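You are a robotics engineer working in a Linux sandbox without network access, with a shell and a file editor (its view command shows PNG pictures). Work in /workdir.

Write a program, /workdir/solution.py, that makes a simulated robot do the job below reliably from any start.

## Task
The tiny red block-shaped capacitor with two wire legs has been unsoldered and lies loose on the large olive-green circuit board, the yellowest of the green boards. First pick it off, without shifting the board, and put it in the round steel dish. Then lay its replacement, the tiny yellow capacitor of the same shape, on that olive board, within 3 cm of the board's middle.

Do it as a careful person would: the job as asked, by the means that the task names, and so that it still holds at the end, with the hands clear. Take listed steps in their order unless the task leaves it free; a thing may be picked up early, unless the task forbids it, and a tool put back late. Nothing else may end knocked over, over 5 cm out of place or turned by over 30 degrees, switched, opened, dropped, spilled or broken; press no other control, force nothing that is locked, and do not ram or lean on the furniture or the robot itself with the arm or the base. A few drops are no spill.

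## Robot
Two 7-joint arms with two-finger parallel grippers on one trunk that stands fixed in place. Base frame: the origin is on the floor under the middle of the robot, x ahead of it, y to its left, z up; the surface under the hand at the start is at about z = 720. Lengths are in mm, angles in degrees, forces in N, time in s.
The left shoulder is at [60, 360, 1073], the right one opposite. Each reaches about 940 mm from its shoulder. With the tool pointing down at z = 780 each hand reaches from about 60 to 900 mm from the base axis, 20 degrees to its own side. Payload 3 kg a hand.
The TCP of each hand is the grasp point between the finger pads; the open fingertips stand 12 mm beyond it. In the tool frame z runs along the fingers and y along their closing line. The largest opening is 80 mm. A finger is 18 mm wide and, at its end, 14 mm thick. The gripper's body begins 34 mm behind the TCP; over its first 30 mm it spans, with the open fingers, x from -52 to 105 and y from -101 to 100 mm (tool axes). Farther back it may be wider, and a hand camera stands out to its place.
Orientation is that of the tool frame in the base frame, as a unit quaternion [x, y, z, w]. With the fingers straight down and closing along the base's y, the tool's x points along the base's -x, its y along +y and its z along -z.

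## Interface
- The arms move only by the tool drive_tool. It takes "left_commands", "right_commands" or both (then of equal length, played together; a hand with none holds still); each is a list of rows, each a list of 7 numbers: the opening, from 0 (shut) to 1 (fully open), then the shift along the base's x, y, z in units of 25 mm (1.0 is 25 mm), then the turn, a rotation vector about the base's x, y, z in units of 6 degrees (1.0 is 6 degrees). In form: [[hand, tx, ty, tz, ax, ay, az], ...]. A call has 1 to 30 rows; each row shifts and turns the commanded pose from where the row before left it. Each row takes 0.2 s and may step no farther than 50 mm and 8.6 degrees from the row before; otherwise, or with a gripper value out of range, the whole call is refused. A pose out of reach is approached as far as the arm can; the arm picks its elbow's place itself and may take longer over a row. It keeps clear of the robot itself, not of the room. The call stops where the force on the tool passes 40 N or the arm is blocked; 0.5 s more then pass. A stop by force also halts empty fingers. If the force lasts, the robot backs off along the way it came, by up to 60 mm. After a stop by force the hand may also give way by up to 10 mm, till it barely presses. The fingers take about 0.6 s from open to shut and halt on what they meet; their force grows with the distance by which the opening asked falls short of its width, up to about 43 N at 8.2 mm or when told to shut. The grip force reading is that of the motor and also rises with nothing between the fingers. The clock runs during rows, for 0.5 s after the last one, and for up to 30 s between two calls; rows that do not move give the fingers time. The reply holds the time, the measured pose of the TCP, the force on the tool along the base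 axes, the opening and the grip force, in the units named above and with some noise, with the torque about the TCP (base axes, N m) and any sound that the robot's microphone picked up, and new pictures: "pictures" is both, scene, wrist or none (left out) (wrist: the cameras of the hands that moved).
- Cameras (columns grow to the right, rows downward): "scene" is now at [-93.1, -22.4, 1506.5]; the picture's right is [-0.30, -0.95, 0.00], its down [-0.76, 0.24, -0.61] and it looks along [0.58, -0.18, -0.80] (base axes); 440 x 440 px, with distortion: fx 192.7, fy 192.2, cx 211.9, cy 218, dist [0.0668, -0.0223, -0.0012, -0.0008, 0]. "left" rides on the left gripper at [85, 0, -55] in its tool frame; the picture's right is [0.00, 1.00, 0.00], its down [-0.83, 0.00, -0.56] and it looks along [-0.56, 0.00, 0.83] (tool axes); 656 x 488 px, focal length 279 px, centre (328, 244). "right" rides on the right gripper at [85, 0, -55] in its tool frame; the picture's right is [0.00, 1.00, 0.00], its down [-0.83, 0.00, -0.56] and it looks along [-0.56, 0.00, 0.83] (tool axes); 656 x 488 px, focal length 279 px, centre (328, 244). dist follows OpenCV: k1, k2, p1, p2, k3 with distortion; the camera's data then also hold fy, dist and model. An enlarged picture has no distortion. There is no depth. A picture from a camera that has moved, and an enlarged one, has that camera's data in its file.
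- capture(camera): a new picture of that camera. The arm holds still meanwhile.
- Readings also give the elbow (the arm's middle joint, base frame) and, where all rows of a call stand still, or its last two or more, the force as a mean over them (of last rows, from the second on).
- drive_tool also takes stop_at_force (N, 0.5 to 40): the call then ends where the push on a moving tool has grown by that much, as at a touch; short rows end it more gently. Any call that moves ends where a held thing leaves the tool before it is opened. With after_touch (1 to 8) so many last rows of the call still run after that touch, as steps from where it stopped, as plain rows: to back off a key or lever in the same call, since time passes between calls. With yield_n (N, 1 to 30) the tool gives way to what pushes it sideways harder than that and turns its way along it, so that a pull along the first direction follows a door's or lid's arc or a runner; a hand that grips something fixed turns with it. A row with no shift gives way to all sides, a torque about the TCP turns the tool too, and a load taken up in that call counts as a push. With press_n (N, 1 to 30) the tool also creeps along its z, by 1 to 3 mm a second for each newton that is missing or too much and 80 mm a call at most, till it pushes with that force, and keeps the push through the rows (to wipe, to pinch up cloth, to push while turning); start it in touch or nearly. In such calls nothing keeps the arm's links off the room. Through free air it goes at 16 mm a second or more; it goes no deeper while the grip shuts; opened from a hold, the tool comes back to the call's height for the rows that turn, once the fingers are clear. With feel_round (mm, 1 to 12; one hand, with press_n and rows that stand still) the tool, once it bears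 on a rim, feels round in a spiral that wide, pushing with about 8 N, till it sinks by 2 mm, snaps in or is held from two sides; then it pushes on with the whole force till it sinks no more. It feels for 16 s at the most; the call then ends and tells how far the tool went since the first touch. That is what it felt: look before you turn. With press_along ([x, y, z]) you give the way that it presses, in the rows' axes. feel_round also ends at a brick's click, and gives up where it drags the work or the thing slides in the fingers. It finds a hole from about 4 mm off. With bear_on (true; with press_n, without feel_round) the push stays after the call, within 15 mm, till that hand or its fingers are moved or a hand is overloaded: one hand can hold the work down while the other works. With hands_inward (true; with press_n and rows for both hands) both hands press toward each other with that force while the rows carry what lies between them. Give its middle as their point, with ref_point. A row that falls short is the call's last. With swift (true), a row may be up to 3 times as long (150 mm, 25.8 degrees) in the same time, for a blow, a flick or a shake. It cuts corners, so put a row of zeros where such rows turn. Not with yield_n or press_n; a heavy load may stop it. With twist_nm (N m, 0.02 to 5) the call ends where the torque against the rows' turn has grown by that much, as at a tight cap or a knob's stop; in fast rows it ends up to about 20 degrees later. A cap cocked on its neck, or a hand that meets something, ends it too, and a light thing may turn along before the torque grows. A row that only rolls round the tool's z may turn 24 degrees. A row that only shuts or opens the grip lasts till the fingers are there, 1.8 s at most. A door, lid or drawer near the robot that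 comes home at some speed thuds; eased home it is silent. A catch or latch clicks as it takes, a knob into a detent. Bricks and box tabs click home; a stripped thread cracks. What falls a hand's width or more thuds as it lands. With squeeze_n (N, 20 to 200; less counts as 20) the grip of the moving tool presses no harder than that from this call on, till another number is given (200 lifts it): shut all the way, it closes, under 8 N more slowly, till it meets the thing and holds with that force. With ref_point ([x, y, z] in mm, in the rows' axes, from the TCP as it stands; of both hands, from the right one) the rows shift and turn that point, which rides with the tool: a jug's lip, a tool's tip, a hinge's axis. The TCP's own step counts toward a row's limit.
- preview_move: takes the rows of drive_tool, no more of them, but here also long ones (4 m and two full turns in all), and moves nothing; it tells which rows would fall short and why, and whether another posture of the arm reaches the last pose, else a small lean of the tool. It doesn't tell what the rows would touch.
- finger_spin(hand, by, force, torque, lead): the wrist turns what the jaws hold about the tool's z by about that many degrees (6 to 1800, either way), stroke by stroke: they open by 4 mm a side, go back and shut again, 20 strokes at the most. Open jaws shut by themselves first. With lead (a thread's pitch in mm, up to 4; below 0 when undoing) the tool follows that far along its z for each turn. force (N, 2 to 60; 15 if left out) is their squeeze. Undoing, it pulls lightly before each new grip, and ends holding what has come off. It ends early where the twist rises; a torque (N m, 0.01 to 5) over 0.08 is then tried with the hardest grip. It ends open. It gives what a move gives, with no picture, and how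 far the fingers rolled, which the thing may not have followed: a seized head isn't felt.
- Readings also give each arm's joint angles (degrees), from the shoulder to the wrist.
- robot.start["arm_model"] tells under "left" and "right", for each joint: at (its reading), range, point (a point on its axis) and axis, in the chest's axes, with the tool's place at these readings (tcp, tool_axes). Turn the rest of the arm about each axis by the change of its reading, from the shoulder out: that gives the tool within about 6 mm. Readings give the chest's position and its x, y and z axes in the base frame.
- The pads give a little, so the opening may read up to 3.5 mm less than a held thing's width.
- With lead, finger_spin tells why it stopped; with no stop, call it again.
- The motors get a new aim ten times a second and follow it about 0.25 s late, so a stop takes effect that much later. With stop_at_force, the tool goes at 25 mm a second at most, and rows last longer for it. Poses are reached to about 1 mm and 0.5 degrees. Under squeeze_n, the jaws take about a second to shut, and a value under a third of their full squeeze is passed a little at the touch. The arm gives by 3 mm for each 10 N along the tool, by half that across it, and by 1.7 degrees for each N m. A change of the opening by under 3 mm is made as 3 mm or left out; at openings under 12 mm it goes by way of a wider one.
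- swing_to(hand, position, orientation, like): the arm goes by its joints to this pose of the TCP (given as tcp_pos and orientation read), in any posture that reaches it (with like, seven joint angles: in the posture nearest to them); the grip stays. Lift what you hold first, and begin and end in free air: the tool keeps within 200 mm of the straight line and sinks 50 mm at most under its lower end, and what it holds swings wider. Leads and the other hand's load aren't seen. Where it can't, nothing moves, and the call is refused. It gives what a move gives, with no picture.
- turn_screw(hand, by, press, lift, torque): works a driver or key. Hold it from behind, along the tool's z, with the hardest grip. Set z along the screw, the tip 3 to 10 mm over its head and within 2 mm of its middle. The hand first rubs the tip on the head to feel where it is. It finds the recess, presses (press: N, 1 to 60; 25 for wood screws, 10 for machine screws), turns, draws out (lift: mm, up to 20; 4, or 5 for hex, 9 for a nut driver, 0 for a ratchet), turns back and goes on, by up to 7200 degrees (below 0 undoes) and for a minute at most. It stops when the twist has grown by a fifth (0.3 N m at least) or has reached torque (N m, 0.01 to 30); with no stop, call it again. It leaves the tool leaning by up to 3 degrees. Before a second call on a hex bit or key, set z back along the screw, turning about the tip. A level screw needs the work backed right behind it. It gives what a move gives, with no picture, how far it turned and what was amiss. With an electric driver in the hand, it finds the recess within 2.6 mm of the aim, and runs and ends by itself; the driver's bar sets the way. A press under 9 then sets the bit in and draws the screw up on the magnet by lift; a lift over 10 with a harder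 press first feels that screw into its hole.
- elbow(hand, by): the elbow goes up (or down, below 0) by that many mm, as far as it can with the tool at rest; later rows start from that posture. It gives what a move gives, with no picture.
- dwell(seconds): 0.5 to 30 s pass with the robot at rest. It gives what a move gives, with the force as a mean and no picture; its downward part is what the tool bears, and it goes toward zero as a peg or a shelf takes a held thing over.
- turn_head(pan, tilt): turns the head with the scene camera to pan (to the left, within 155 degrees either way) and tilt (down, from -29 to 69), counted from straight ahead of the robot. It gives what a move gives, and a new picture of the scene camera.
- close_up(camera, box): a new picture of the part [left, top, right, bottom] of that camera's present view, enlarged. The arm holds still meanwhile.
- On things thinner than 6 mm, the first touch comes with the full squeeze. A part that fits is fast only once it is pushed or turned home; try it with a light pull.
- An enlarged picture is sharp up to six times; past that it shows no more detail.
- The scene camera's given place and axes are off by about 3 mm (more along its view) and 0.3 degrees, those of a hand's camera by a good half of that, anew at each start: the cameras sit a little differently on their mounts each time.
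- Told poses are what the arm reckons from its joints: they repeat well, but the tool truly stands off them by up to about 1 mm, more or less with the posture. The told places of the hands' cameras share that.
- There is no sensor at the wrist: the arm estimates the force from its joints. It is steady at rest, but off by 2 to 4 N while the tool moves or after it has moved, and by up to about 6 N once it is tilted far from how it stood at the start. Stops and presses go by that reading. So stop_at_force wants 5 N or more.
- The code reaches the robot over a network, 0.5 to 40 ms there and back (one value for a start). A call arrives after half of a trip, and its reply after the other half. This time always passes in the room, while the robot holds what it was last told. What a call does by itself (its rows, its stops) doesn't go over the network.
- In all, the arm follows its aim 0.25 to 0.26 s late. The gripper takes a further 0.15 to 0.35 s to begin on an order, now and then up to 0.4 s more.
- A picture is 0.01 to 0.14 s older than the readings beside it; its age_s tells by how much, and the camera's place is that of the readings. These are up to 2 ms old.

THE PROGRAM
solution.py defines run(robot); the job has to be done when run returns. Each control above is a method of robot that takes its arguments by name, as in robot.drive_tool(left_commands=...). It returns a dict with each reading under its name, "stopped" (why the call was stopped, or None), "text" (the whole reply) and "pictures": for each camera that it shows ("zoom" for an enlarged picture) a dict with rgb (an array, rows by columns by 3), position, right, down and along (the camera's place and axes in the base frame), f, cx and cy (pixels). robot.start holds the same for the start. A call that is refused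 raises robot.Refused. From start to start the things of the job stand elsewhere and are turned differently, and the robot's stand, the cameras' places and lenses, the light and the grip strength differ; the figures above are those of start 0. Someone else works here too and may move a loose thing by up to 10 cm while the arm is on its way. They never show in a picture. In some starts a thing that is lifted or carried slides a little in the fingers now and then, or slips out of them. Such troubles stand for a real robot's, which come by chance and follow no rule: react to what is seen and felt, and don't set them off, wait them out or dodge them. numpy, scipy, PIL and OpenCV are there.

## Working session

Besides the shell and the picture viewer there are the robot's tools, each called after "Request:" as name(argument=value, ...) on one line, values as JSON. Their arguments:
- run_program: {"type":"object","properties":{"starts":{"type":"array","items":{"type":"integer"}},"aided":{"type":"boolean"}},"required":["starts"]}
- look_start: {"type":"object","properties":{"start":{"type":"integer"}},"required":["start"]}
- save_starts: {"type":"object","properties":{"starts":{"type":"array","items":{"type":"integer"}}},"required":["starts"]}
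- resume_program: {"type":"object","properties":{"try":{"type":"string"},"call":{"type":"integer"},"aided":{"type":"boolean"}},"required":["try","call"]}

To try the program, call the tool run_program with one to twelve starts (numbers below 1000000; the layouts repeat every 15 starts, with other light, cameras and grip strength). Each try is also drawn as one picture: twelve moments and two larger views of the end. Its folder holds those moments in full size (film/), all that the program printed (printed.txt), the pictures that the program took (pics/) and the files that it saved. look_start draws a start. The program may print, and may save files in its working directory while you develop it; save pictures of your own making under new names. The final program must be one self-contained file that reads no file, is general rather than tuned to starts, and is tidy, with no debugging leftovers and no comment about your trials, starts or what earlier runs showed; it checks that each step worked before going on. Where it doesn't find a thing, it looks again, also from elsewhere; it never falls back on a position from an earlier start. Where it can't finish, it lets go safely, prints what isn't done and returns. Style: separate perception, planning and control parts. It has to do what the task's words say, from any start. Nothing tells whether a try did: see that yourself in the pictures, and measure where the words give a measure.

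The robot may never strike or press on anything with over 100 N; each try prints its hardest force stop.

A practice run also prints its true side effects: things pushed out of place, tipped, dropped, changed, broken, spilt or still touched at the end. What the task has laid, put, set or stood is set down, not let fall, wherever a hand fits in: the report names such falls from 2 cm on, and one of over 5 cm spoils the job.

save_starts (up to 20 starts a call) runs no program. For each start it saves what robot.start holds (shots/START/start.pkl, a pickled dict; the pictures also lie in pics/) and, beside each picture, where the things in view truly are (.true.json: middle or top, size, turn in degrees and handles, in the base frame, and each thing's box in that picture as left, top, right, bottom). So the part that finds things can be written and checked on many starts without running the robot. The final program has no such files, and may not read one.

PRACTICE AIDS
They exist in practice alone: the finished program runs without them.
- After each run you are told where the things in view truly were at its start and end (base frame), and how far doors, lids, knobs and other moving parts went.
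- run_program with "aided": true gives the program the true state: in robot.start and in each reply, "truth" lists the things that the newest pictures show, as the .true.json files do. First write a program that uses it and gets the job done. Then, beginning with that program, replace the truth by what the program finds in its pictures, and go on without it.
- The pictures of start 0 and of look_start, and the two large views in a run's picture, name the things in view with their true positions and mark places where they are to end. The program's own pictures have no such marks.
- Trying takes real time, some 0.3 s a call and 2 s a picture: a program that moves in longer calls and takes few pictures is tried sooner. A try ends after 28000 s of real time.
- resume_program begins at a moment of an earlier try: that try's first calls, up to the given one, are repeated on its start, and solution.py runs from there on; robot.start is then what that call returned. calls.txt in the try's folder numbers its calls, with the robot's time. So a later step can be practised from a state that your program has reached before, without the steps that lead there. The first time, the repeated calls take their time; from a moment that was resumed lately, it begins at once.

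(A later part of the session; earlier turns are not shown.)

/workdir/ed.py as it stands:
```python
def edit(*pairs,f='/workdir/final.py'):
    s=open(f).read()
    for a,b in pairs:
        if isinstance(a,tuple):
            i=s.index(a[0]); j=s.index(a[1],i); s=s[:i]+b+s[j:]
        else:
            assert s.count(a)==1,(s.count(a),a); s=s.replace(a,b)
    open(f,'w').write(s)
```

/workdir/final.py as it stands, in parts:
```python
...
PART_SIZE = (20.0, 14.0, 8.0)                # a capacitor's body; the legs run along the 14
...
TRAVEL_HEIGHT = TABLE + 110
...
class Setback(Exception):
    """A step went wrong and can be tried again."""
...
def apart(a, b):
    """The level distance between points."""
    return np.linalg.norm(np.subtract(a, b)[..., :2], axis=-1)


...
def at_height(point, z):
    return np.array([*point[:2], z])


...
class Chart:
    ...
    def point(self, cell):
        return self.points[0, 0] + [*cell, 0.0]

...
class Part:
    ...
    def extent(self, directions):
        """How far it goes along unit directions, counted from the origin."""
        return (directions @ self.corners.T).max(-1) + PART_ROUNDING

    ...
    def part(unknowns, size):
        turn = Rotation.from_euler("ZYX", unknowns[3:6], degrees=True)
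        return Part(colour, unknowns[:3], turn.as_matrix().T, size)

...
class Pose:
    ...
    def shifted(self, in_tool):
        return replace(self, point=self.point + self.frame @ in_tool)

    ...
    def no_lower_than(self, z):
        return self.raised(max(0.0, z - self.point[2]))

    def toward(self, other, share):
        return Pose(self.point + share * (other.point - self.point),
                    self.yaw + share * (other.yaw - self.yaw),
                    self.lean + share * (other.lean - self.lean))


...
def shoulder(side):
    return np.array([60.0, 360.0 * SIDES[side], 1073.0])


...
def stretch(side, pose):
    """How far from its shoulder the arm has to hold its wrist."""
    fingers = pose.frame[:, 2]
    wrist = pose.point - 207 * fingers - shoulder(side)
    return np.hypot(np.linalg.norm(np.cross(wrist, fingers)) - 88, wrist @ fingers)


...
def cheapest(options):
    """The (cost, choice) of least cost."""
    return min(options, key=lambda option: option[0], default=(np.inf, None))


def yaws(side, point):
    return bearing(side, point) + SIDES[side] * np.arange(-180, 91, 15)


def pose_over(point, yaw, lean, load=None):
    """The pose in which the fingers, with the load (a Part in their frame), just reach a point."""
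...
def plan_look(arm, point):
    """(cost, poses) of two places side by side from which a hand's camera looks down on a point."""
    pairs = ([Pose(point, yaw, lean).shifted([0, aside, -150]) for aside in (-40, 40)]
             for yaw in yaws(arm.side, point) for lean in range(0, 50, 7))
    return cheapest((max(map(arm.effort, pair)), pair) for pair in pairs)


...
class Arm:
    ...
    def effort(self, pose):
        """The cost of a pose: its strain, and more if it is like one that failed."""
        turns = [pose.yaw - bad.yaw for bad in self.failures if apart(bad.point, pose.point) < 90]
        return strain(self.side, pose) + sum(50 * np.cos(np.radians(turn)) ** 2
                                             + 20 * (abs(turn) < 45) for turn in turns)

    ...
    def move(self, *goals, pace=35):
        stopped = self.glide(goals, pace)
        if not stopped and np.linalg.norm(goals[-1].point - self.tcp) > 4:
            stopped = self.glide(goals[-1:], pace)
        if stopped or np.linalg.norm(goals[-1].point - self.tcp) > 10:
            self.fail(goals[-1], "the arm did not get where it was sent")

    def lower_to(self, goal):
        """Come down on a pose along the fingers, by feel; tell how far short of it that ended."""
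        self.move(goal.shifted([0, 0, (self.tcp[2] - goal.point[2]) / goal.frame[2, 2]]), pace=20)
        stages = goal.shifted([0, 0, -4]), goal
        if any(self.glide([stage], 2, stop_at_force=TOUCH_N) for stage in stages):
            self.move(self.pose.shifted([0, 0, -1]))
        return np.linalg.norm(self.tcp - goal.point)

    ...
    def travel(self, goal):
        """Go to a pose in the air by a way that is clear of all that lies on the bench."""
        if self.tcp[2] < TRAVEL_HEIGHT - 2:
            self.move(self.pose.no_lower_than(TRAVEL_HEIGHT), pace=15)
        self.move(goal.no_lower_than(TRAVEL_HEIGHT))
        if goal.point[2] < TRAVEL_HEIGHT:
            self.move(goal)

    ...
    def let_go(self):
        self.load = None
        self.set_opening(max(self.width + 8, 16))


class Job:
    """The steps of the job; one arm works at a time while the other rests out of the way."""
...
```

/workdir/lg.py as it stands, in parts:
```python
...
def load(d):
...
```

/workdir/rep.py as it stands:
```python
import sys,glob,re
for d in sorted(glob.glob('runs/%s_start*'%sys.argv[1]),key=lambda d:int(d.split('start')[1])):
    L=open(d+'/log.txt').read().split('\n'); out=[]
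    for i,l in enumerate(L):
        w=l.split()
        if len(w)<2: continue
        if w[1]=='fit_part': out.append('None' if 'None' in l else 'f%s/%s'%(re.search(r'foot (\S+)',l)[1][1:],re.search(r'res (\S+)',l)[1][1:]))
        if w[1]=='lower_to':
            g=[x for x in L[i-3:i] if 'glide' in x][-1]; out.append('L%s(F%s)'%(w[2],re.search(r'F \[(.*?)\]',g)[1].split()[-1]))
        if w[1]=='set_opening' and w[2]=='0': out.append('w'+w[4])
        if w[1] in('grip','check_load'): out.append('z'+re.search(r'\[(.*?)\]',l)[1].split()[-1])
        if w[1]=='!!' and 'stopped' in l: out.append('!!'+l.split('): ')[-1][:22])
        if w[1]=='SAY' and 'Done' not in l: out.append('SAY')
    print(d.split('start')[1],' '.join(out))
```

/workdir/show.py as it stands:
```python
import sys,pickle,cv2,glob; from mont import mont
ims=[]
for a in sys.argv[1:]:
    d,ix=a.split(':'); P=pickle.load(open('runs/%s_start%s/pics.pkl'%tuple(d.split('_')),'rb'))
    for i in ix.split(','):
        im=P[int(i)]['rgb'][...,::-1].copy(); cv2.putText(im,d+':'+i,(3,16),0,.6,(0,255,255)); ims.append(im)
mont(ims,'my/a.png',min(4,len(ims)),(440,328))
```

```bash
cd /workdir && python rep.py 010; f(){ cut -c1-200 | sed 's/ F \[[^]]*\]//; s/ \[#/ [#/'; }; echo; grep -B9 -A8 "SAY The" runs/010_start42/log.txt | f; echo; grep -B7 "SAY The" runs/010_start36/log.txt | f; echo; grep -B6 "SAY The" runs/010_start38/log.txt | f; echo; tail -32 runs/010_start51/log.txt | head -30| f; python show.py 010_51:41,43,46,48 010_36:23,43 010_39:43 010_42:23
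```

```text
35 f56.2/.07 f54.5/.11 L0.8(F-0.3) w19.3 z9.9 z11.7 L0.8(F-0.3) f34.7/.06 f20.3/.04 f20.5/.06 L0.5(F-0.2) w19.3 z9.6 z14.9 L1.3(F-1.4) f55.2/.06
36 f55.7/.07 f56.4/.04 L0.7(F0.2) w13.5 z11.6 z13.9 !!the held thing left th SAY f34.7/.05 f20.1/.04 f20.8/.06 L0.9(F1.8) w19.5 z9.3 z9.3 L0.2(F1.2) f55.3/.05
37 f54.6/.07 f54.2/.07 L0.3(F1.4) w19.6 z9.3 z14.4 L0.4(F1.0) f34.8/.07 f20.3/.03 f20.2/.04 L0.7(F0.7) w19.6 z10. z13.2 L0.2(F-0.5) f56.7/.06
38 f56.2/.05 f55.4/.07 L1.1(F-2.1) w19.7 z8.6 !!the held thing left th SAY f34.1/.10 f20.3/.10 f19.4/.05 L0.7(F-1.5) w19.7 z9.2 z11.9 L0.3(F-0.5) f56.1/.13
39 f54.2/.07 f55.6/.05 L0.4(F0.5) w13.6 z11.3 z11.3 L0.6(F0.9) f35.6/.06 f20.1/.05 f19.6/.03 L0.4(F1.6) w19.2 z9.7 z10.9 L1.7(F3.2) f54.0/.09
42 SAY f55.3/.06 f56.9/.06 L0.9(F-0.9) w13.6 z11.5 z11.5 L0.3(F0.6) f35.2/.06 f20.9/.18 f21.8/.03 L0.7(F-0.4) w19.4 z10. z11. L2.7(F4.2) f56.2/.09
48 f55.4/.07 f54.7/.07 L0.6(F-0.5) w19.6 z8.8 z8.8 L0.7(F-2.3) f34.2/.04 f20.3/.03 f20.2/.07 L0.4(F0.7) w19.3 z9.5 z10.1 L0.9(F0.4) f54.4/.09
51 f53.6/.07 f54.0/.05 L0.9(F0.8) w13.7 z10.5 z10.5 L0.5(F-0.9) f34.2/.19 f19.3/.04 f18.4/.05 L0.4(F0.0) w19.8 z9. z10.2 !!the force on the tool  L4.8(F-1.2) f55.0/.18

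26.7 glide left [827.5  62.8 900.5] -198 14 via [] err [ 0.2 -0.1  0.3] w 79.9 j [  13   57   14   60  -15   50 -171] d 688 [#11 0.0s]
26.7 find_surface [874.6  89.3 755.8] [#12 0.4s]
26.7 find_board [853.7  92.8 755.8] [#12 0.2s]
29.0 glide left [849.1 136.5 909.6] -199 7 via [] err [-0.5  0.1  0.3] w 79.9 j [   9   62   14   48  -13   64 -179] d 708 [#12 0.0s]
29.0 find_spots [[814.0, 93.0], [823.0, 223.0], [935.0, 19.0]] [#13 0.0s]
32.2   !! ['left hand out of reach, approached as far as the arm can: row 12 (row 12: the arm is stretched; short by 4.0 m']
32.2 glide left [800.9  55.6 910.8] -19 0 via [] err [27.5 47.2 -1.6] w 79.9 j [  19   73    2   26   -6   80 -102] d 714 [#13 0.0s]
33.1   !! ['left hand out of reach, approached as far as the arm can: row 2 (row 2: the arm is stretched; short by 3.0 mm ']
33.1 glide left [800.9  55.6 910.8] -19 0 via [] err [22.8 43.3 -1.5] w 79.9 j [ 20  72  -1  27  -3  81 -92] d 714 [#13 0.0s]
33.1 SAY The red capacitor: the arm did not get where it was sent; trying again.
38.7 glide left [ 420.  560. 1020.] 0 0 via [] err [ 0.9 -1.2  0.8] w 79.9 j [  1 -23 -30 147 -14  54 -18] d 359 [#13 0.0s]
45.2 glide right [761.  122.5 880. ] 196 21 via [] err [ 0.3 -0.9  1.4] w 79.9 j [  25   64   19   54  -32   46 -146] d 699 [#13 0.0s]
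45.2 find_spots [[814.0, 90.0], [813.0, 234.0], [734.0, 290.0]] [#14 0.0s]
46.7 glide right [762.5 105.7 885.5] 211 14 via [] err [ 0.9 -0.5  1. ] w 79.9 j [  22   67   26   47  -28   56 -168] d 707 [#14 0.0s]
46.7 find_spots [[813.0, 87.0]] [#15 0.0s]
48.3 glide right [803.5  37.  885.5] 211 14 via [] err [-0.4  0.4 -0.8] w 79.9 j [  16   67   26   47  -27   56 -174] d 707 [#16 0.0s]
48.3 fit_part red [813.6  91.6 759.5] yaw -179 tilt 1 foot 755.3 (20.0, 14.0, 8.0) margin 0.30 res 0.06 [#18 0.2s]
48.3 find_dish None [#18 0.0s]

45.7 plan_route  [#21 0.1s]
52.0 glide right [ 442.8 -389.5  789.2] -4 0 via [[646.0, -94.0], [566.0, -263.0]] err [-1.  -0.1  0. ] w 13.2 j [ 17  14 -16 157  21  11 -15] d 306 [#21 0.0s]
52.0 find_dish [ 424. -387.  762.] [#22 0.0s]
52.8 check_load [-3.1  0.6 13.9] [#23 0.1s]
52.8 plan_release right 45 [ 441.9 -393.5  756.5] -19 0 [#23 0.1s]
54.1   !! ['stopped in row 4 (right hand): the held thing left the tool; the commanded pose is now the measured one']
55.4 set_opening 16 -> 16.2 [#23 0.0s]
55.4 SAY The red capacitor: it slipped out of the fingers; trying again.

45.7 set_opening 0 -> 19.7 [#21 0.0s]
45.7 grip [0.1 0.3 8.6] [#21 0.0s]
46.7 glide left [712.7  -8.3 782.8] -91 0 via [] err [ 0.6 -0.3  0.2] w 19.7 j [ 19  60  15  70 -17  52 -54] d 667 [#21 0.0s]
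46.7 plan_route  [#21 0.1s]
51.3   !! ['stopped in row 20 (left hand): the held thing left the tool; the commanded pose is now the measured one']
52.7 set_opening 16 -> 15.9 [#21 0.0s]
52.7 SAY The red capacitor: it slipped out of the fingers; trying again.

85.6 glide right [476.   88.8 792.8] -1 0 via [] err [ 0.3 -0.2 -1. ] w 31.5 j [ 63  37 -16 112  18  33  37] d 529 [#38 0.0s]
86.9 glide right [476.7 133.8 777.8] -1 0 via [] err [ 0.2 -0.4 -0.1] w 31.5 j [ 65  43 -16 103  18  36  39] d 565 [#40 0.0s]
86.9 fit_part yellow [478.  134.  722.5] yaw 89 tilt 3 foot 718.4 (20.0, 14.0, 8.0) margin 0.82 res 0.05 [#42 0.3s]
88.2 glide right [478.  134.  777.7] -1 0 via [] err [0.  0.2 0.3] w 31.5 j [ 65  44 -16 103  19  37  39] d 566 [#42 0.0s]
93.1 glide right [478.  134.  736.7] -1 0 via [] err [ 0.1  0.3 -0.4] w 31.5 j [ 63  48 -14 101  20  33  38] d 574 [#42 0.0s]
94.2 glide right [478.  134.  732.7] -1 0 via [] err [ 0.   0.2 -0.3] w 31.5 j [ 64  49 -14 100  20  33  38] d 575 [#42 0.0s]
94.2 lower_to 0.4 [#42 0.0s]
95.5 set_opening 0 -> 19.8 [#42 0.0s]
95.5 grip [-0.  -0.2  9. ] [#42 0.0s]
97.3 glide right [495.2  98.1 784.9] -0 0 via [[478.0, 134.0]] err [ 0.2 -0.4  0.2] w 19.8 j [ 62  40 -16 107  18  35  35] d 550 [#42 0.0s]
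97.3 plan_route  [#42 0.3s]
104.9 glide right [849.1 -11.4 784.9] 204 30 via [[637.0, 138.0], [737.0, 44.0]] err [-1.   0.4  0.4] w 19.8 j [  14   75   17   53  -28   25 -167] d 700 [#42 0.0s]
104.9 find_board [852.8 -10.2 754.5] [#43 0.2s]
106.0 check_load [-0.7 -0.2 10.2] [#44 0.1s]
106.0 plan_release right 69 [848.8 -12.2 772.2] 204 30 [#44 0.1s]
107.0 glide right [841.9 -15.3 785.3] 204 30 via [] err [-0.2 -0.4 -0.5] w 19.8 j [  14   72   16   57  -28   23 -166] d 692 [#44 0.0s]
109.1   !! ['stopped in row 7 (right hand): the force on the tool changed by as much as was asked; the commanded pose now l']
109.1 glide right [847.  -13.  775.7] 204 30 via [] err [ 0.1 -0.2  0.8] w 19.8 j [  14   76   16   52  -28   25 -167] d 699 [#44 0.0s]
110.1 glide right [846.6 -13.4 777.4] 204 30 via [] err [ 0.5  0.2 -0.8] w 19.8 j [  14   76   16   52  -28   25 -167] d 699 [#44 0.0s]
110.1 lower_to 4.8 [#44 0.0s]
111.2 set_opening 28 -> 27.7 [#44 0.0s]
112.9 glide right [846.8 -13.6 830. ] 204 30 via [] err [ 0.3  0.5 -0.9] w 27.7 j [  13   68   18   59  -28   26 -166] d 689 [#44 0.0s]
114.3 glide right [797.5   8.4 905. ] 204 14 via [] err [-0.4 -0.1  0.8] w 27.7 j [  14   58   22   60  -23   52 -168] d 689 [#44 0.0s]
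114.3 find_spots [[858.0, -5.0], [845.0, 106.0]] [#45 0.0s]
115.6 glide right [808.4  17.2 905. ] 204 14 via [] err [-0.6  0.3 -0.6] w 27.7 j [  16   63   21   51  -24   55 -168] d 703 [#45 0.0s]
115.6 find_spots [[857.0, -5.0]] [#46 0.0s]
117.2 glide right [840.9 -55.9 905. ] 204 14 via [] err [ 1.  -1.   0.3] w 27.7 j [  10   63   22   51  -22   55 -176] d 703 [#47 0.0s]
117.2 fit_part yellow [857.9  -3.9 762.2] yaw 113 tilt 3 foot 755.0 (20.0, 8.0, 14.0) margin 0.45 res 0.18 [#49 0.4s]
117.2 find_board [853.6  -9.  754.5] [#49 0.2s]
117.2 holds True [#49 0.3s]
```

View /workdir/my/a.png

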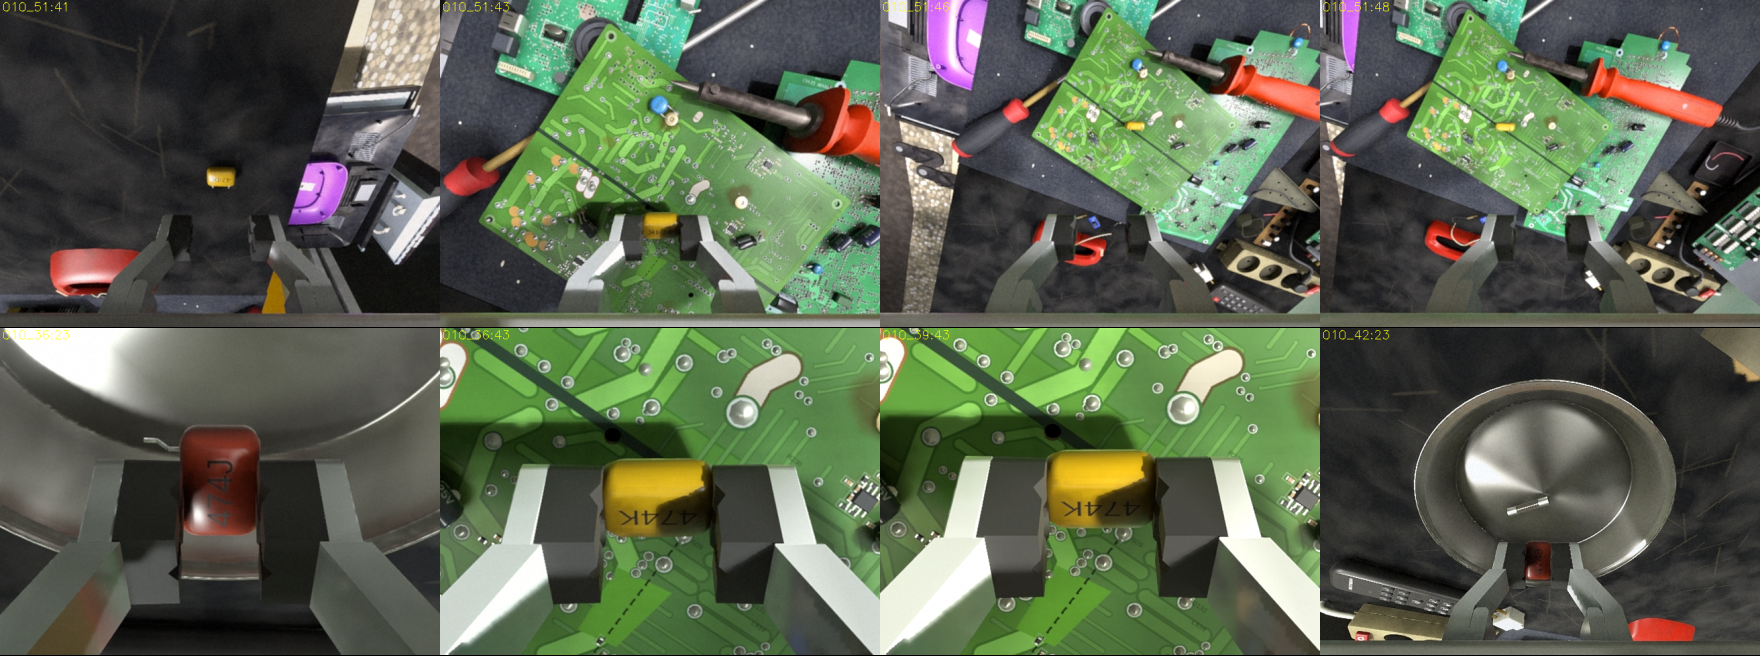

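```bash
cd /workdir && cat > e3.py <<'E'
from ed import edit
edit(
('''PART_ROUNDING = 3.0
''','''PART_ROUNDING = 3.0
LEG_TIPS = (7.5, 15.0, 3.5)                  # how far they lie from the body's middle
'''),
('''    @property
    def foot(self):
''','''    def leg_extent(self, direction):
        """How far its legs may go along a unit direction, on whichever side they are."""
        tips = [LEG_TIPS[PART_SIZE.index(size)] for size in self.size]
        return self.centre @ direction + np.abs(self.axes @ direction) @ tips

    @property
    def flat(self):
        return self.size[2] == min(PART_SIZE)

    @property
    def foot(self):
'''),
('max(hang, load.extent(down)), load.centre','max(hang, load.extent(down), load.leg_extent(down)), load.centre'),
(('def plan_reach(','def plan_look('),'''def plan_reach(arm, point, turns=None, most_lean=39, load=None, wanted_lean=0):
    """(cost, pose) of the arm's easiest way to reach down to a point."""
    poses = (pose_over(point, yaw, lean, load) for lean in range(0, most_lean + 1, 3)
             for yaw in (yaws(arm.side, point) if turns is None else turns))
    return cheapest((arm.effort(pose) + 2 * max(0, wanted_lean - pose.lean), pose)
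                    for pose in poses)


def plan_travel(arm, goal):
    """Poses on the way to the goal, drawn in where turning the hand would overstretch the arm."""
    vias = []
    for via in (arm.pose.toward(goal, share) for share in (0.25, 0.5, 0.75)):
        inward = at_height(shoulder(arm.side) - via.point, 0) / apart(shoulder(arm.side), via.point)
        excess = stretch(arm.side, via) - 700
        if excess > 0 and abs(goal.yaw - arm.pose.yaw) > 20:
            vias.append(replace(via, point=via.point + excess * inward))
    return [*vias, goal]


'''),
('''        self.move(goal.no_lower_than(TRAVEL_HEIGHT))
''','''        self.move(*plan_travel(self, goal.no_lower_than(TRAVEL_HEIGHT)))
'''),
(('    """(cost, pose) of the best grip','    tips = grip_point'),'''    """(cost, pose) of the best grip: by the ends, where no legs are, and clear of other things.

    In a grip from the legs' side the fingers lean, so that one edge dips between the legs.
    """
'''),
('''        dislike = slope + (0, 40, 10)[PART_SIZE.index(size)]
''','''        dislike, lean = [(0, 0), (30, 15), (10, 0)][PART_SIZE.index(size)]
'''),
('plan_reach(arm, tips, yaw + 180.0 * np.arange(-2, 3))','plan_reach(arm, tips, yaw + 180.0 * np.arange(-2, 3), wanted_lean=lean)'),
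('cost + dislike + 3','cost + dislike + slope + 3'),
('''    """(cost, pose) that brings the load just over a free spot near the middle of a site."""
''','''    """(cost, pose) that brings the load just over a free spot near the middle of a site.

    A load that stood on edge is tipped so far that it comes to lie flat.
    """
    lean = arm.taken_at.lean + 36 if site.wants_flat and not arm.load.flat else 0
'''),
('[yaw], site.most_lean, arm.load)','[yaw], site.most_lean, arm.load, lean)'),
('''    most_lean: int
''','''    most_lean: int
    wants_flat: bool
'''),
('''                         most_lean=15, crowding=sharp_things)''','''                         most_lean=15, wants_flat=False, crowding=sharp_things)'''),
('''                    crowding=lambda *_: things)''','''                    wants_flat=True, crowding=lambda *_: things)'''),
('''        return (mark is not None and apart(part.centre, mark) < self.tolerance
''','''        return (mark is not None and apart(part.centre, mark) < self.tolerance
                and (part.flat or not self.wants_flat)
'''),
)
E
python e3.py; awk 'length>100' final.py; sed -n '/^def plan_grip/,/^def settled/p' final.py
```

```text
def plan_grip(arm, part, crowding):
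    """(cost, pose) of the best grip: by the ends, where no legs are, and clear of other things.

    In a grip from the legs' side the fingers lean, so that one edge dips between the legs.
    """
    tips = grip_point(part)
    options = []
    for axis, size in zip(part.axes, part.size):
        slope = abs(np.degrees(np.arcsin(axis[2].clip(-1, 1))))
        if slope > 45:
            continue
        dislike, lean = [(0, 0), (30, 15), (10, 0)][PART_SIZE.index(size)]
        for askew in (0, -10, 10, -20, 20):
            yaw = heading(axis) - 90 + askew
            cost, pose = plan_reach(arm, tips, yaw + 180.0 * np.arange(-2, 3), wanted_lean=lean)
            crowd = crowding(tips + footprint(yaw, opening_for(part, pose))).mean()
            options.append((cost + dislike + slope + 3 * abs(askew) + 400 * crowd, pose))
    return cheapest(options)


def settled(exact, rough, levels):
```

```bash
cd /workdir && cat > harness.py <<'E'

# ---- practice: set the part down at an awkward place first
_DISH = {0:(336,-308),1:(388,-332),2:(336,1),3:(421,-152),4:(349,-349),5:(386,-320),6:(425,-387),7:(370,-221),8:(370,-108),9:(409,-305),10:(380,-224),11:(303,-205),12:(432,-197),13:(358,-65),14:(302,-37)}
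_SC = SCENARIOS
_lay = Job.lay; _did = set()
def _awkward(s, site):
    arm = s.arm; col = arm.load.colour
    t = np.array(next(x['centre'] for n, x in _T.items() if 'parts dish' in n))
    k = min(_DISH, key=lambda k: apart(_DISH[k], t[:2]))
    sc = _SC.get(k, {}).get(col)
    if col in _did or not sc: return _lay(s, site)
    _did.add(col)
    ref, dx, dy, z, yaw, lean = sc
    p = at_height(s.board.mark if ref == 'B' else t, z) + [dx, dy, 2.5]
    c, g = plan_reach(arm, p, yaw + 180.0 * np.arange(-2, 3), 39, arm.load, lean)
    arm.travel(g.shifted([0, 0, -50])); arm.lower_to(g); arm.let_go()
    raise Setback('set down for practice at %s' % p)
Job.lay = _awkward
E
cat > mk.sh <<'E'
(cat final.py devwrap.py; echo "SCENARIOS = $1"; cat harness.py) > solution.py
E
sh mk.sh "{0:{'red':('B',-112,-20,722,80,0),'yellow':('B',-45,20,756,30,0)}, 1:{'red':('B',-235,-76,720,90,0),'yellow':('B',-92,50,722,-10,0)}, 2:{'red':('D',90,-20,720,-12,0),'yellow':('B',-50,128,722,55,0)}, 3:{'red':('B',-175,-50,722,90,0),'yellow':('D',0,25,734,90,0)}, 4:{'red':('B',-75,-20,756,-10,0),'yellow':('B',-235,88,720,90,0)}, 7:{'red':('B',-100,-135,745,0,0),'yellow':('B',-25,-25,756,45,0)}}"
```

```text
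(no output)
```

Request:
run_program(starts=[0,1,2,3,4,7], aided=true)

```text
start 0: the program ran to its end; ended at 252 s after 196 calls; force stops 0; side effects: none; picture: runs/011_start0/film.png
truly, at the start (base frame, mm): red film capacitor middle [763.0, 45.0, 759.0], turned -90.0 degrees; steel parts dish middle [336.0, -308.0, 741.0], turned -85.0 degrees; olive power supply board middle [803.0, 41.0, 738.0], turned -101.0 degrees; red handle housing middle [568.0, 47.0, 730.0], turned -89.0 degrees; cream wire offcut middle [608.0, 35.0, 733.0]; tiny blue sensor board middle [635.0, 24.0, 724.0], turned -40.0 degrees; blackened glass fuse middle [347.0, -317.0, 737.0], turned -55.0 degrees; cut-off white plug middle [606.0, -205.0, 727.0], turned -118.0 degrees; black remote control middle [578.0, -325.0, 729.0], turned -8.0 degrees; long screwdriver middle [851.0, 124.0, 730.0], turned -35.0 degrees; small grey capacitor middle [775.0, 85.0, 759.0], turned -121.0 degrees; slate capacitor middle [704.0, -47.0, 744.0], turned 132.0 degrees; black iron plug middle [684.0, -336.0, 743.0], turned -90.0 degrees; red strip switch middle [677.0, -378.0, 751.0], turned to -12.0 degrees (shut -12.0, open 12.0); small black capacitor middle [810.0, -19.0, 759.0], turned 134.0 degrees; small clear cup middle [738.0, -207.0, 730.0], turned -48.0 degrees
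truly, at the end (base frame, mm): red film capacitor middle [322.0, -328.0, 738.0], turned 124.0 degrees; steel parts dish middle [336.0, -308.0, 741.0], turned -85.0 degrees; new yellow film capacitor middle [804.0, 41.0, 759.0], turned -6.0 degrees; olive power supply board middle [806.0, 42.0, 738.0], turned -100.0 degrees; small flux brush middle [556.0, -681.0, 724.0], turned -88.0 degrees; flux tin lid middle [610.0, -680.0, 739.0], turned -90.0 degrees; tin of flux paste middle [610.0, -680.0, 730.0], turned -90.0 degrees; blackened glass fuse middle [347.0, -317.0, 737.0], turned -55.0 degrees; black remote control middle [578.0, -325.0, 729.0], turned -8.0 degrees; red strip switch middle [677.0, -378.0, 751.0], turned to -12.0 degrees (shut -12.0, open 12.0); block battery middle [650.0, -790.0, 744.0], turned -80.0 degrees; blue solder sucker middle [575.0, -834.0, 730.0], turned -90.0 degrees; black iron plug middle [684.0, -336.0, 743.0], turned -90.0 degrees
truly, parts that move: red strip switch turns from -12 (shut) to 12 (open) degrees: -12 at the start, -12 to -12 on the way, -12 at the end
The red capacitor: set down for practice at [690.9  21.2 724.5]; trying again.
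The red capacitor: the fingers met something on the way down; trying again.
The red capacitor: the fingers met something on the way down; trying again.
The yellow capacitor: set down for practice at [757.9  61.2 758.5]; trying again.
Done: the red capacitor lies in the dish, the yellow one on the board's middle.

start 1: the program ran to its end; ended at 199 s after 161 calls; force stops 0; side effects: none; picture: runs/011_start1/film.png
truly, at the start (base frame, mm): red film capacitor middle [763.0, -5.0, 759.0], turned -90.0 degrees; steel parts dish middle [388.0, -332.0, 741.0], turned -39.0 degrees; new yellow film capacitor middle [394.0, 182.0, 724.0], turned -138.0 degrees; olive power supply board middle [803.0, -9.0, 738.0], turned -101.0 degrees; cut-off white plug middle [606.0, -255.0, 727.0], turned -118.0 degrees; blackened glass fuse middle [402.0, -331.0, 737.0], turned -9.0 degrees; black remote control middle [578.0, -375.0, 729.0], turned -8.0 degrees; black iron plug middle [684.0, -386.0, 743.0], turned -90.0 degrees; red strip switch middle [677.0, -428.0, 751.0], turned to -12.0 degrees (shut -12.0, open 12.0); small clear cup middle [738.0, -257.0, 730.0], turned -48.0 degrees; slate capacitor middle [704.0, -97.0, 744.0], turned 132.0 degrees; long brown button board middle [774.0, -311.0, 726.0], turned -87.0 degrees; cream wire offcut middle [608.0, -15.0, 733.0]; red handle housing middle [568.0, -3.0, 730.0], turned -89.0 degrees; amplifier board middle [811.0, -374.0, 767.0], turned -99.0 degrees; tiny blue sensor board middle [635.0, -26.0, 724.0], turned -40.0 degrees
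truly, at the end (base frame, mm): red film capacitor middle [362.0, -336.0, 738.0], turned 11.0 degrees; steel parts dish middle [388.0, -332.0, 741.0], turned -39.0 degrees; new yellow film capacitor middle [793.0, -4.0, 759.0], turned -27.0 degrees; olive power supply board middle [803.0, -9.0, 738.0], turned -101.0 degrees; blackened glass fuse middle [402.0, -331.0, 737.0], turned -9.0 degrees; small flux brush middle [556.0, -731.0, 724.0], turned -88.0 degrees; flux tin lid middle [610.0, -730.0, 739.0], turned -90.0 degrees; black remote control middle [578.0, -375.0, 729.0], turned -8.0 degrees; tin of flux paste middle [610.0, -730.0, 730.0], turned -90.0 degrees; red strip switch middle [677.0, -428.0, 751.0], turned to -12.0 degrees (shut -12.0, open 12.0); black iron plug middle [684.0, -386.0, 743.0], turned -90.0 degrees
truly, parts that move: red strip switch turns from -12 (shut) to 12 (open) degrees: -12 at the start, -12 to -12 on the way, -12 at the end
The red capacitor: set down for practice at [567.5 -84.8 722.5]; trying again.
The yellow capacitor: set down for practice at [710.5  41.2 724.5]; trying again.
Done: the red capacitor lies in the dish, the yellow one on the board's middle.

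start 2: the program ran to its end; ended at 762 s after 577 calls; force stops 0; side effects: new yellow film capacitor was let fall 3 cm into its place; picture: runs/011_start2/film.png
truly, at the start (base frame, mm): red film capacitor middle [713.0, 45.0, 759.0], turned -90.0 degrees; steel parts dish middle [336.0, 1.0, 741.0], turned 147.0 degrees; new yellow film capacitor middle [288.0, 180.0, 724.0], turned -18.0 degrees; olive power supply board middle [753.0, 41.0, 738.0], turned -101.0 degrees; cut-off white plug middle [556.0, -205.0, 727.0], turned -118.0 degrees; small clear cup middle [688.0, -207.0, 730.0], turned -48.0 degrees; black iron plug middle [634.0, -336.0, 743.0], turned -90.0 degrees; slate capacitor middle [654.0, -47.0, 744.0], turned 132.0 degrees; black remote control middle [528.0, -325.0, 729.0], turned -8.0 degrees; red strip switch middle [627.0, -378.0, 751.0], turned to -12.0 degrees (shut -12.0, open 12.0); amplifier board middle [761.0, -324.0, 767.0], turned -99.0 degrees; red speaker wire middle [724.0, -253.0, 723.0]; fat black capacitor middle [723.0, -73.0, 747.0], turned 87.0 degrees; long brown button board middle [724.0, -261.0, 726.0], turned -87.0 degrees; black cable offcut middle [749.0, -215.0, 728.0]; bent shield plate middle [759.0, -231.0, 731.0], turned -90.0 degrees
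truly, at the end (base frame, mm): steel parts dish middle [336.0, 1.0, 741.0], turned 147.0 degrees; new yellow film capacitor middle [684.0, 144.0, 724.0], turned -121.0 degrees; olive power supply board middle [753.0, 41.0, 738.0], turned -102.0 degrees; small flux brush middle [506.0, -681.0, 724.0], turned -88.0 degrees; flux tin lid middle [560.0, -680.0, 739.0], turned -90.0 degrees; tin of flux paste middle [560.0, -680.0, 730.0], turned -90.0 degrees; red strip switch middle [627.0, -378.0, 751.0], turned to -12.0 degrees (shut -12.0, open 12.0); black remote control middle [528.0, -325.0, 729.0], turned -8.0 degrees; block battery middle [600.0, -790.0, 744.0], turned -80.0 degrees; black iron plug middle [634.0, -336.0, 743.0], turned -90.0 degrees; blue solder sucker middle [525.0, -834.0, 730.0], turned -90.0 degrees; soldering iron rest middle [730.0, -600.0, 753.0], turned -90.0 degrees; reel of solder wire middle [686.0, -738.0, 737.0], turned -90.0 degrees; solder sucker release button middle [525.0, -892.0, 743.0], slid to -0.0 (shut 0.0, open 3.0)
truly, parts that move: red strip switch turns from -12 (shut) to 12 (open) degrees: -12 at the start, -12 to -12 on the way, -12 at the end; solder sucker release button slides from 0 (shut) to 3 (open) mm: -0 at the start, -0 to -0 on the way, -0 at the end
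The red capacitor: set down for practice at [426.  -19.  722.5]; trying again.
The red capacitor: the arm did not get where it was sent; trying again.
The red capacitor: the arm did not get where it was sent; trying again.
The red capacitor: the arm did not get where it was sent; trying again.
The red capacitor: the arm did not get where it was sent; trying again.
The red capacitor: the arm did not get where it was sent; trying again.
The red capacitor: it is not where it was seen; trying again.
The yellow capacitor: set down for practice at [703.8 169.4 724.5]; trying again.
The yellow capacitor: it is not where it was seen; trying again.
The yellow capacitor: the fingers met something on the way down; trying again.
The yellow capacitor: the fingers met something on the way down; trying again.
The yellow capacitor: it is not where it was seen; trying again.
The yellow capacitor: the fingers met something on the way down; trying again.
The yellow capacitor: the fingers met something on the way down; trying again.
The yellow capacitor: the fingers met something on the way down; trying again.
The yellow capacitor: it is not where it was seen; trying again.
Not done: the yellow capacitor onto the board (9 attempts did not bring the yellow capacitor to its place).

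start 3: the program ran to its end; ended at 198 s after 158 calls; force stops 0; side effects: none; picture: runs/011_start3/film.png
truly, at the start (base frame, mm): red film capacitor middle [763.0, -5.0, 759.0], turned -90.0 degrees; steel parts dish middle [421.0, -152.0, 741.0], turned -103.0 degrees; new yellow film capacitor middle [306.0, 184.0, 724.0], turned 76.0 degrees; olive power supply board middle [803.0, -9.0, 738.0], turned -101.0 degrees; cut-off white plug middle [606.0, -255.0, 727.0], turned -118.0 degrees; black iron plug middle [684.0, -386.0, 743.0], turned -90.0 degrees; small clear cup middle [738.0, -257.0, 730.0], turned -48.0 degrees; slate capacitor middle [704.0, -97.0, 744.0], turned 132.0 degrees; black remote control middle [578.0, -375.0, 729.0], turned -8.0 degrees; red strip switch middle [677.0, -428.0, 751.0], turned to -12.0 degrees (shut -12.0, open 12.0); fat black capacitor middle [773.0, -123.0, 747.0], turned 87.0 degrees; red speaker wire middle [774.0, -303.0, 723.0]; long brown button board middle [774.0, -311.0, 726.0], turned -87.0 degrees; black cable offcut middle [799.0, -265.0, 728.0]; amplifier board middle [811.0, -374.0, 767.0], turned -99.0 degrees; bent shield plate middle [809.0, -281.0, 731.0], turned -90.0 degrees
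truly, at the end (base frame, mm): red film capacitor middle [404.0, -149.0, 738.0], turned -89.0 degrees; steel parts dish middle [421.0, -152.0, 741.0], turned -103.0 degrees; new yellow film capacitor middle [813.0, -3.0, 759.0], turned -155.0 degrees; olive power supply board middle [803.0, -9.0, 738.0], turned -101.0 degrees; small flux brush middle [556.0, -731.0, 724.0], turned -88.0 degrees; flux tin lid middle [610.0, -730.0, 739.0], turned -90.0 degrees; black remote control middle [578.0, -375.0, 729.0], turned -8.0 degrees; tin of flux paste middle [610.0, -730.0, 730.0], turned -90.0 degrees; red strip switch middle [677.0, -428.0, 751.0], turned to -12.0 degrees (shut -12.0, open 12.0); black iron plug middle [684.0, -386.0, 743.0], turned -90.0 degrees
truly, parts that move: red strip switch turns from -12 (shut) to 12 (open) degrees: -12 at the start, -12 to -12 on the way, -12 at the end
The red capacitor: set down for practice at [627.3 -59.7 724.5]; trying again.
The yellow capacitor: set down for practice at [ 421.  -127.   736.5]; trying again.
Done: the red capacitor lies in the dish, the yellow one on the board's middle.

start 4: the program ran to its end; ended at 186 s after 156 calls; force stops 0; side effects: none; picture: runs/011_start4/film.png
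truly, at the start (base frame, mm): red film capacitor middle [713.0, 45.0, 759.0], turned -90.0 degrees; steel parts dish middle [349.0, -349.0, 741.0], turned 118.0 degrees; new yellow film capacitor middle [549.0, 221.0, 724.0], turned 94.0 degrees; olive power supply board middle [753.0, 41.0, 738.0], turned -101.0 degrees; red handle housing middle [518.0, 47.0, 730.0], turned -89.0 degrees; cream wire offcut middle [558.0, 35.0, 733.0]; cut jack lead middle [587.0, 48.0, 722.0], turned -90.0 degrees; cut-off white plug middle [556.0, -205.0, 727.0], turned -118.0 degrees; black remote control middle [528.0, -325.0, 729.0], turned -8.0 degrees; long screwdriver middle [801.0, 124.0, 730.0], turned -35.0 degrees; tiny blue sensor board middle [585.0, 24.0, 724.0], turned -40.0 degrees; black iron plug middle [634.0, -336.0, 743.0], turned -90.0 degrees; small grey capacitor middle [725.0, 85.0, 759.0], turned -121.0 degrees; red strip switch middle [627.0, -378.0, 751.0], turned to -12.0 degrees (shut -12.0, open 12.0); small clear cup middle [688.0, -207.0, 730.0], turned -48.0 degrees; slate capacitor middle [654.0, -47.0, 744.0], turned 132.0 degrees
truly, at the end (base frame, mm): red film capacitor middle [366.0, -336.0, 738.0], turned -142.0 degrees; steel parts dish middle [349.0, -349.0, 741.0], turned 118.0 degrees; new yellow film capacitor middle [757.0, 39.0, 759.0], turned 156.0 degrees; olive power supply board middle [753.0, 41.0, 738.0], turned -101.0 degrees; small flux brush middle [506.0, -681.0, 724.0], turned -88.0 degrees; flux tin lid middle [560.0, -680.0, 739.0], turned -90.0 degrees; tin of flux paste middle [560.0, -680.0, 730.0], turned -90.0 degrees; blackened glass fuse middle [335.0, -345.0, 737.0], turned 148.0 degrees; red strip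 switch middle [627.0, -378.0, 751.0], turned to -12.0 degrees (shut -12.0, open 12.0); black remote control middle [528.0, -325.0, 729.0], turned -8.0 degrees; block battery middle [600.0, -790.0, 744.0], turned -80.0 degrees; black iron plug middle [634.0, -336.0, 743.0], turned -90.0 degrees; blue solder sucker middle [525.0, -834.0, 730.0], turned -90.0 degrees; soldering iron rest middle [730.0, -600.0, 753.0], turned -90.0 degrees; reel of solder wire middle [686.0, -738.0, 737.0], turned -90.0 degrees; solder sucker release button middle [525.0, -892.0, 743.0], slid to -0.0 (shut 0.0, open 3.0)
truly, parts that move: red strip switch turns from -12 (shut) to 12 (open) degrees: -12 at the start, -12 to -12 on the way, -12 at the end; solder sucker release button slides from 0 (shut) to 3 (open) mm: -0 at the start, -0 to -0 on the way, -0 at the end
The red capacitor: set down for practice at [677.7  20.7 758.5]; trying again.
The yellow capacitor: set down for practice at [517.7 128.7 722.5]; trying again.
Done: the red capacitor lies in the dish, the yellow one on the board's middle.

start 7: the program ran to its end; ended at 191 s after 156 calls; force stops 0; side effects: none; picture: runs/011_start7/film.png
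truly, at the start (base frame, mm): red film capacitor middle [763.0, 95.0, 759.0], turned -90.0 degrees; steel parts dish middle [370.0, -221.0, 741.0], turned 16.0 degrees; new yellow film capacitor middle [478.0, 155.0, 724.0], turned -29.0 degrees; olive power supply board middle [803.0, 91.0, 738.0], turned -101.0 degrees; blackened glass fuse middle [377.0, -209.0, 737.0], turned 46.0 degrees; cut-off white plug middle [606.0, -155.0, 727.0], turned -118.0 degrees; black remote control middle [578.0, -275.0, 729.0], turned -8.0 degrees; red handle housing middle [568.0, 97.0, 730.0], turned -89.0 degrees; black iron plug middle [684.0, -286.0, 743.0], turned -90.0 degrees; cream wire offcut middle [608.0, 85.0, 733.0]; red strip switch middle [677.0, -328.0, 751.0], turned to -12.0 degrees (shut -12.0, open 12.0); tiny blue sensor board middle [635.0, 74.0, 724.0], turned -40.0 degrees; small clear cup middle [738.0, -157.0, 730.0], turned -48.0 degrees; slate capacitor middle [704.0, 3.0, 744.0], turned 132.0 degrees; long screwdriver middle [851.0, 174.0, 730.0], turned -35.0 degrees; long brown button board middle [774.0, -211.0, 726.0], turned -87.0 degrees
truly, at the end (base frame, mm): red film capacitor middle [377.0, -232.0, 738.0], turned -62.0 degrees; steel parts dish middle [370.0, -221.0, 741.0], turned 16.0 degrees; new yellow film capacitor middle [800.0, 91.0, 759.0], turned -20.0 degrees; olive power supply board middle [803.0, 91.0, 738.0], turned -101.0 degrees; small flux brush middle [556.0, -631.0, 724.0], turned -88.0 degrees; flux tin lid middle [610.0, -630.0, 739.0], turned -90.0 degrees; tin of flux paste middle [610.0, -630.0, 730.0], turned -90.0 degrees; block battery middle [650.0, -740.0, 744.0], turned -80.0 degrees; blue solder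 sucker middle [575.0, -784.0, 730.0], turned -90.0 degrees; solder sucker release button middle [575.0, -842.0, 743.0], slid to -0.0 (shut 0.0, open 3.0); black remote control middle [578.0, -275.0, 729.0], turned -8.0 degrees; red strip switch middle [677.0, -328.0, 751.0], turned to -12.0 degrees (shut -12.0, open 12.0)
truly, parts that move: red strip switch turns from -12 (shut) to 12 (open) degrees: -12 at the start, -12 to -12 on the way, -12 at the end; solder sucker release button slides from 0 (shut) to 3 (open) mm: -0 at the start, -0 to -0 on the way, -0 at the end
The red capacitor: set down for practice at [702.3 -43.5 747.5]; trying again.
The yellow capacitor: set down for practice at [777.3  66.5 758.5]; trying again.
Done: the red capacitor lies in the dish, the yellow one on the board's middle.
```

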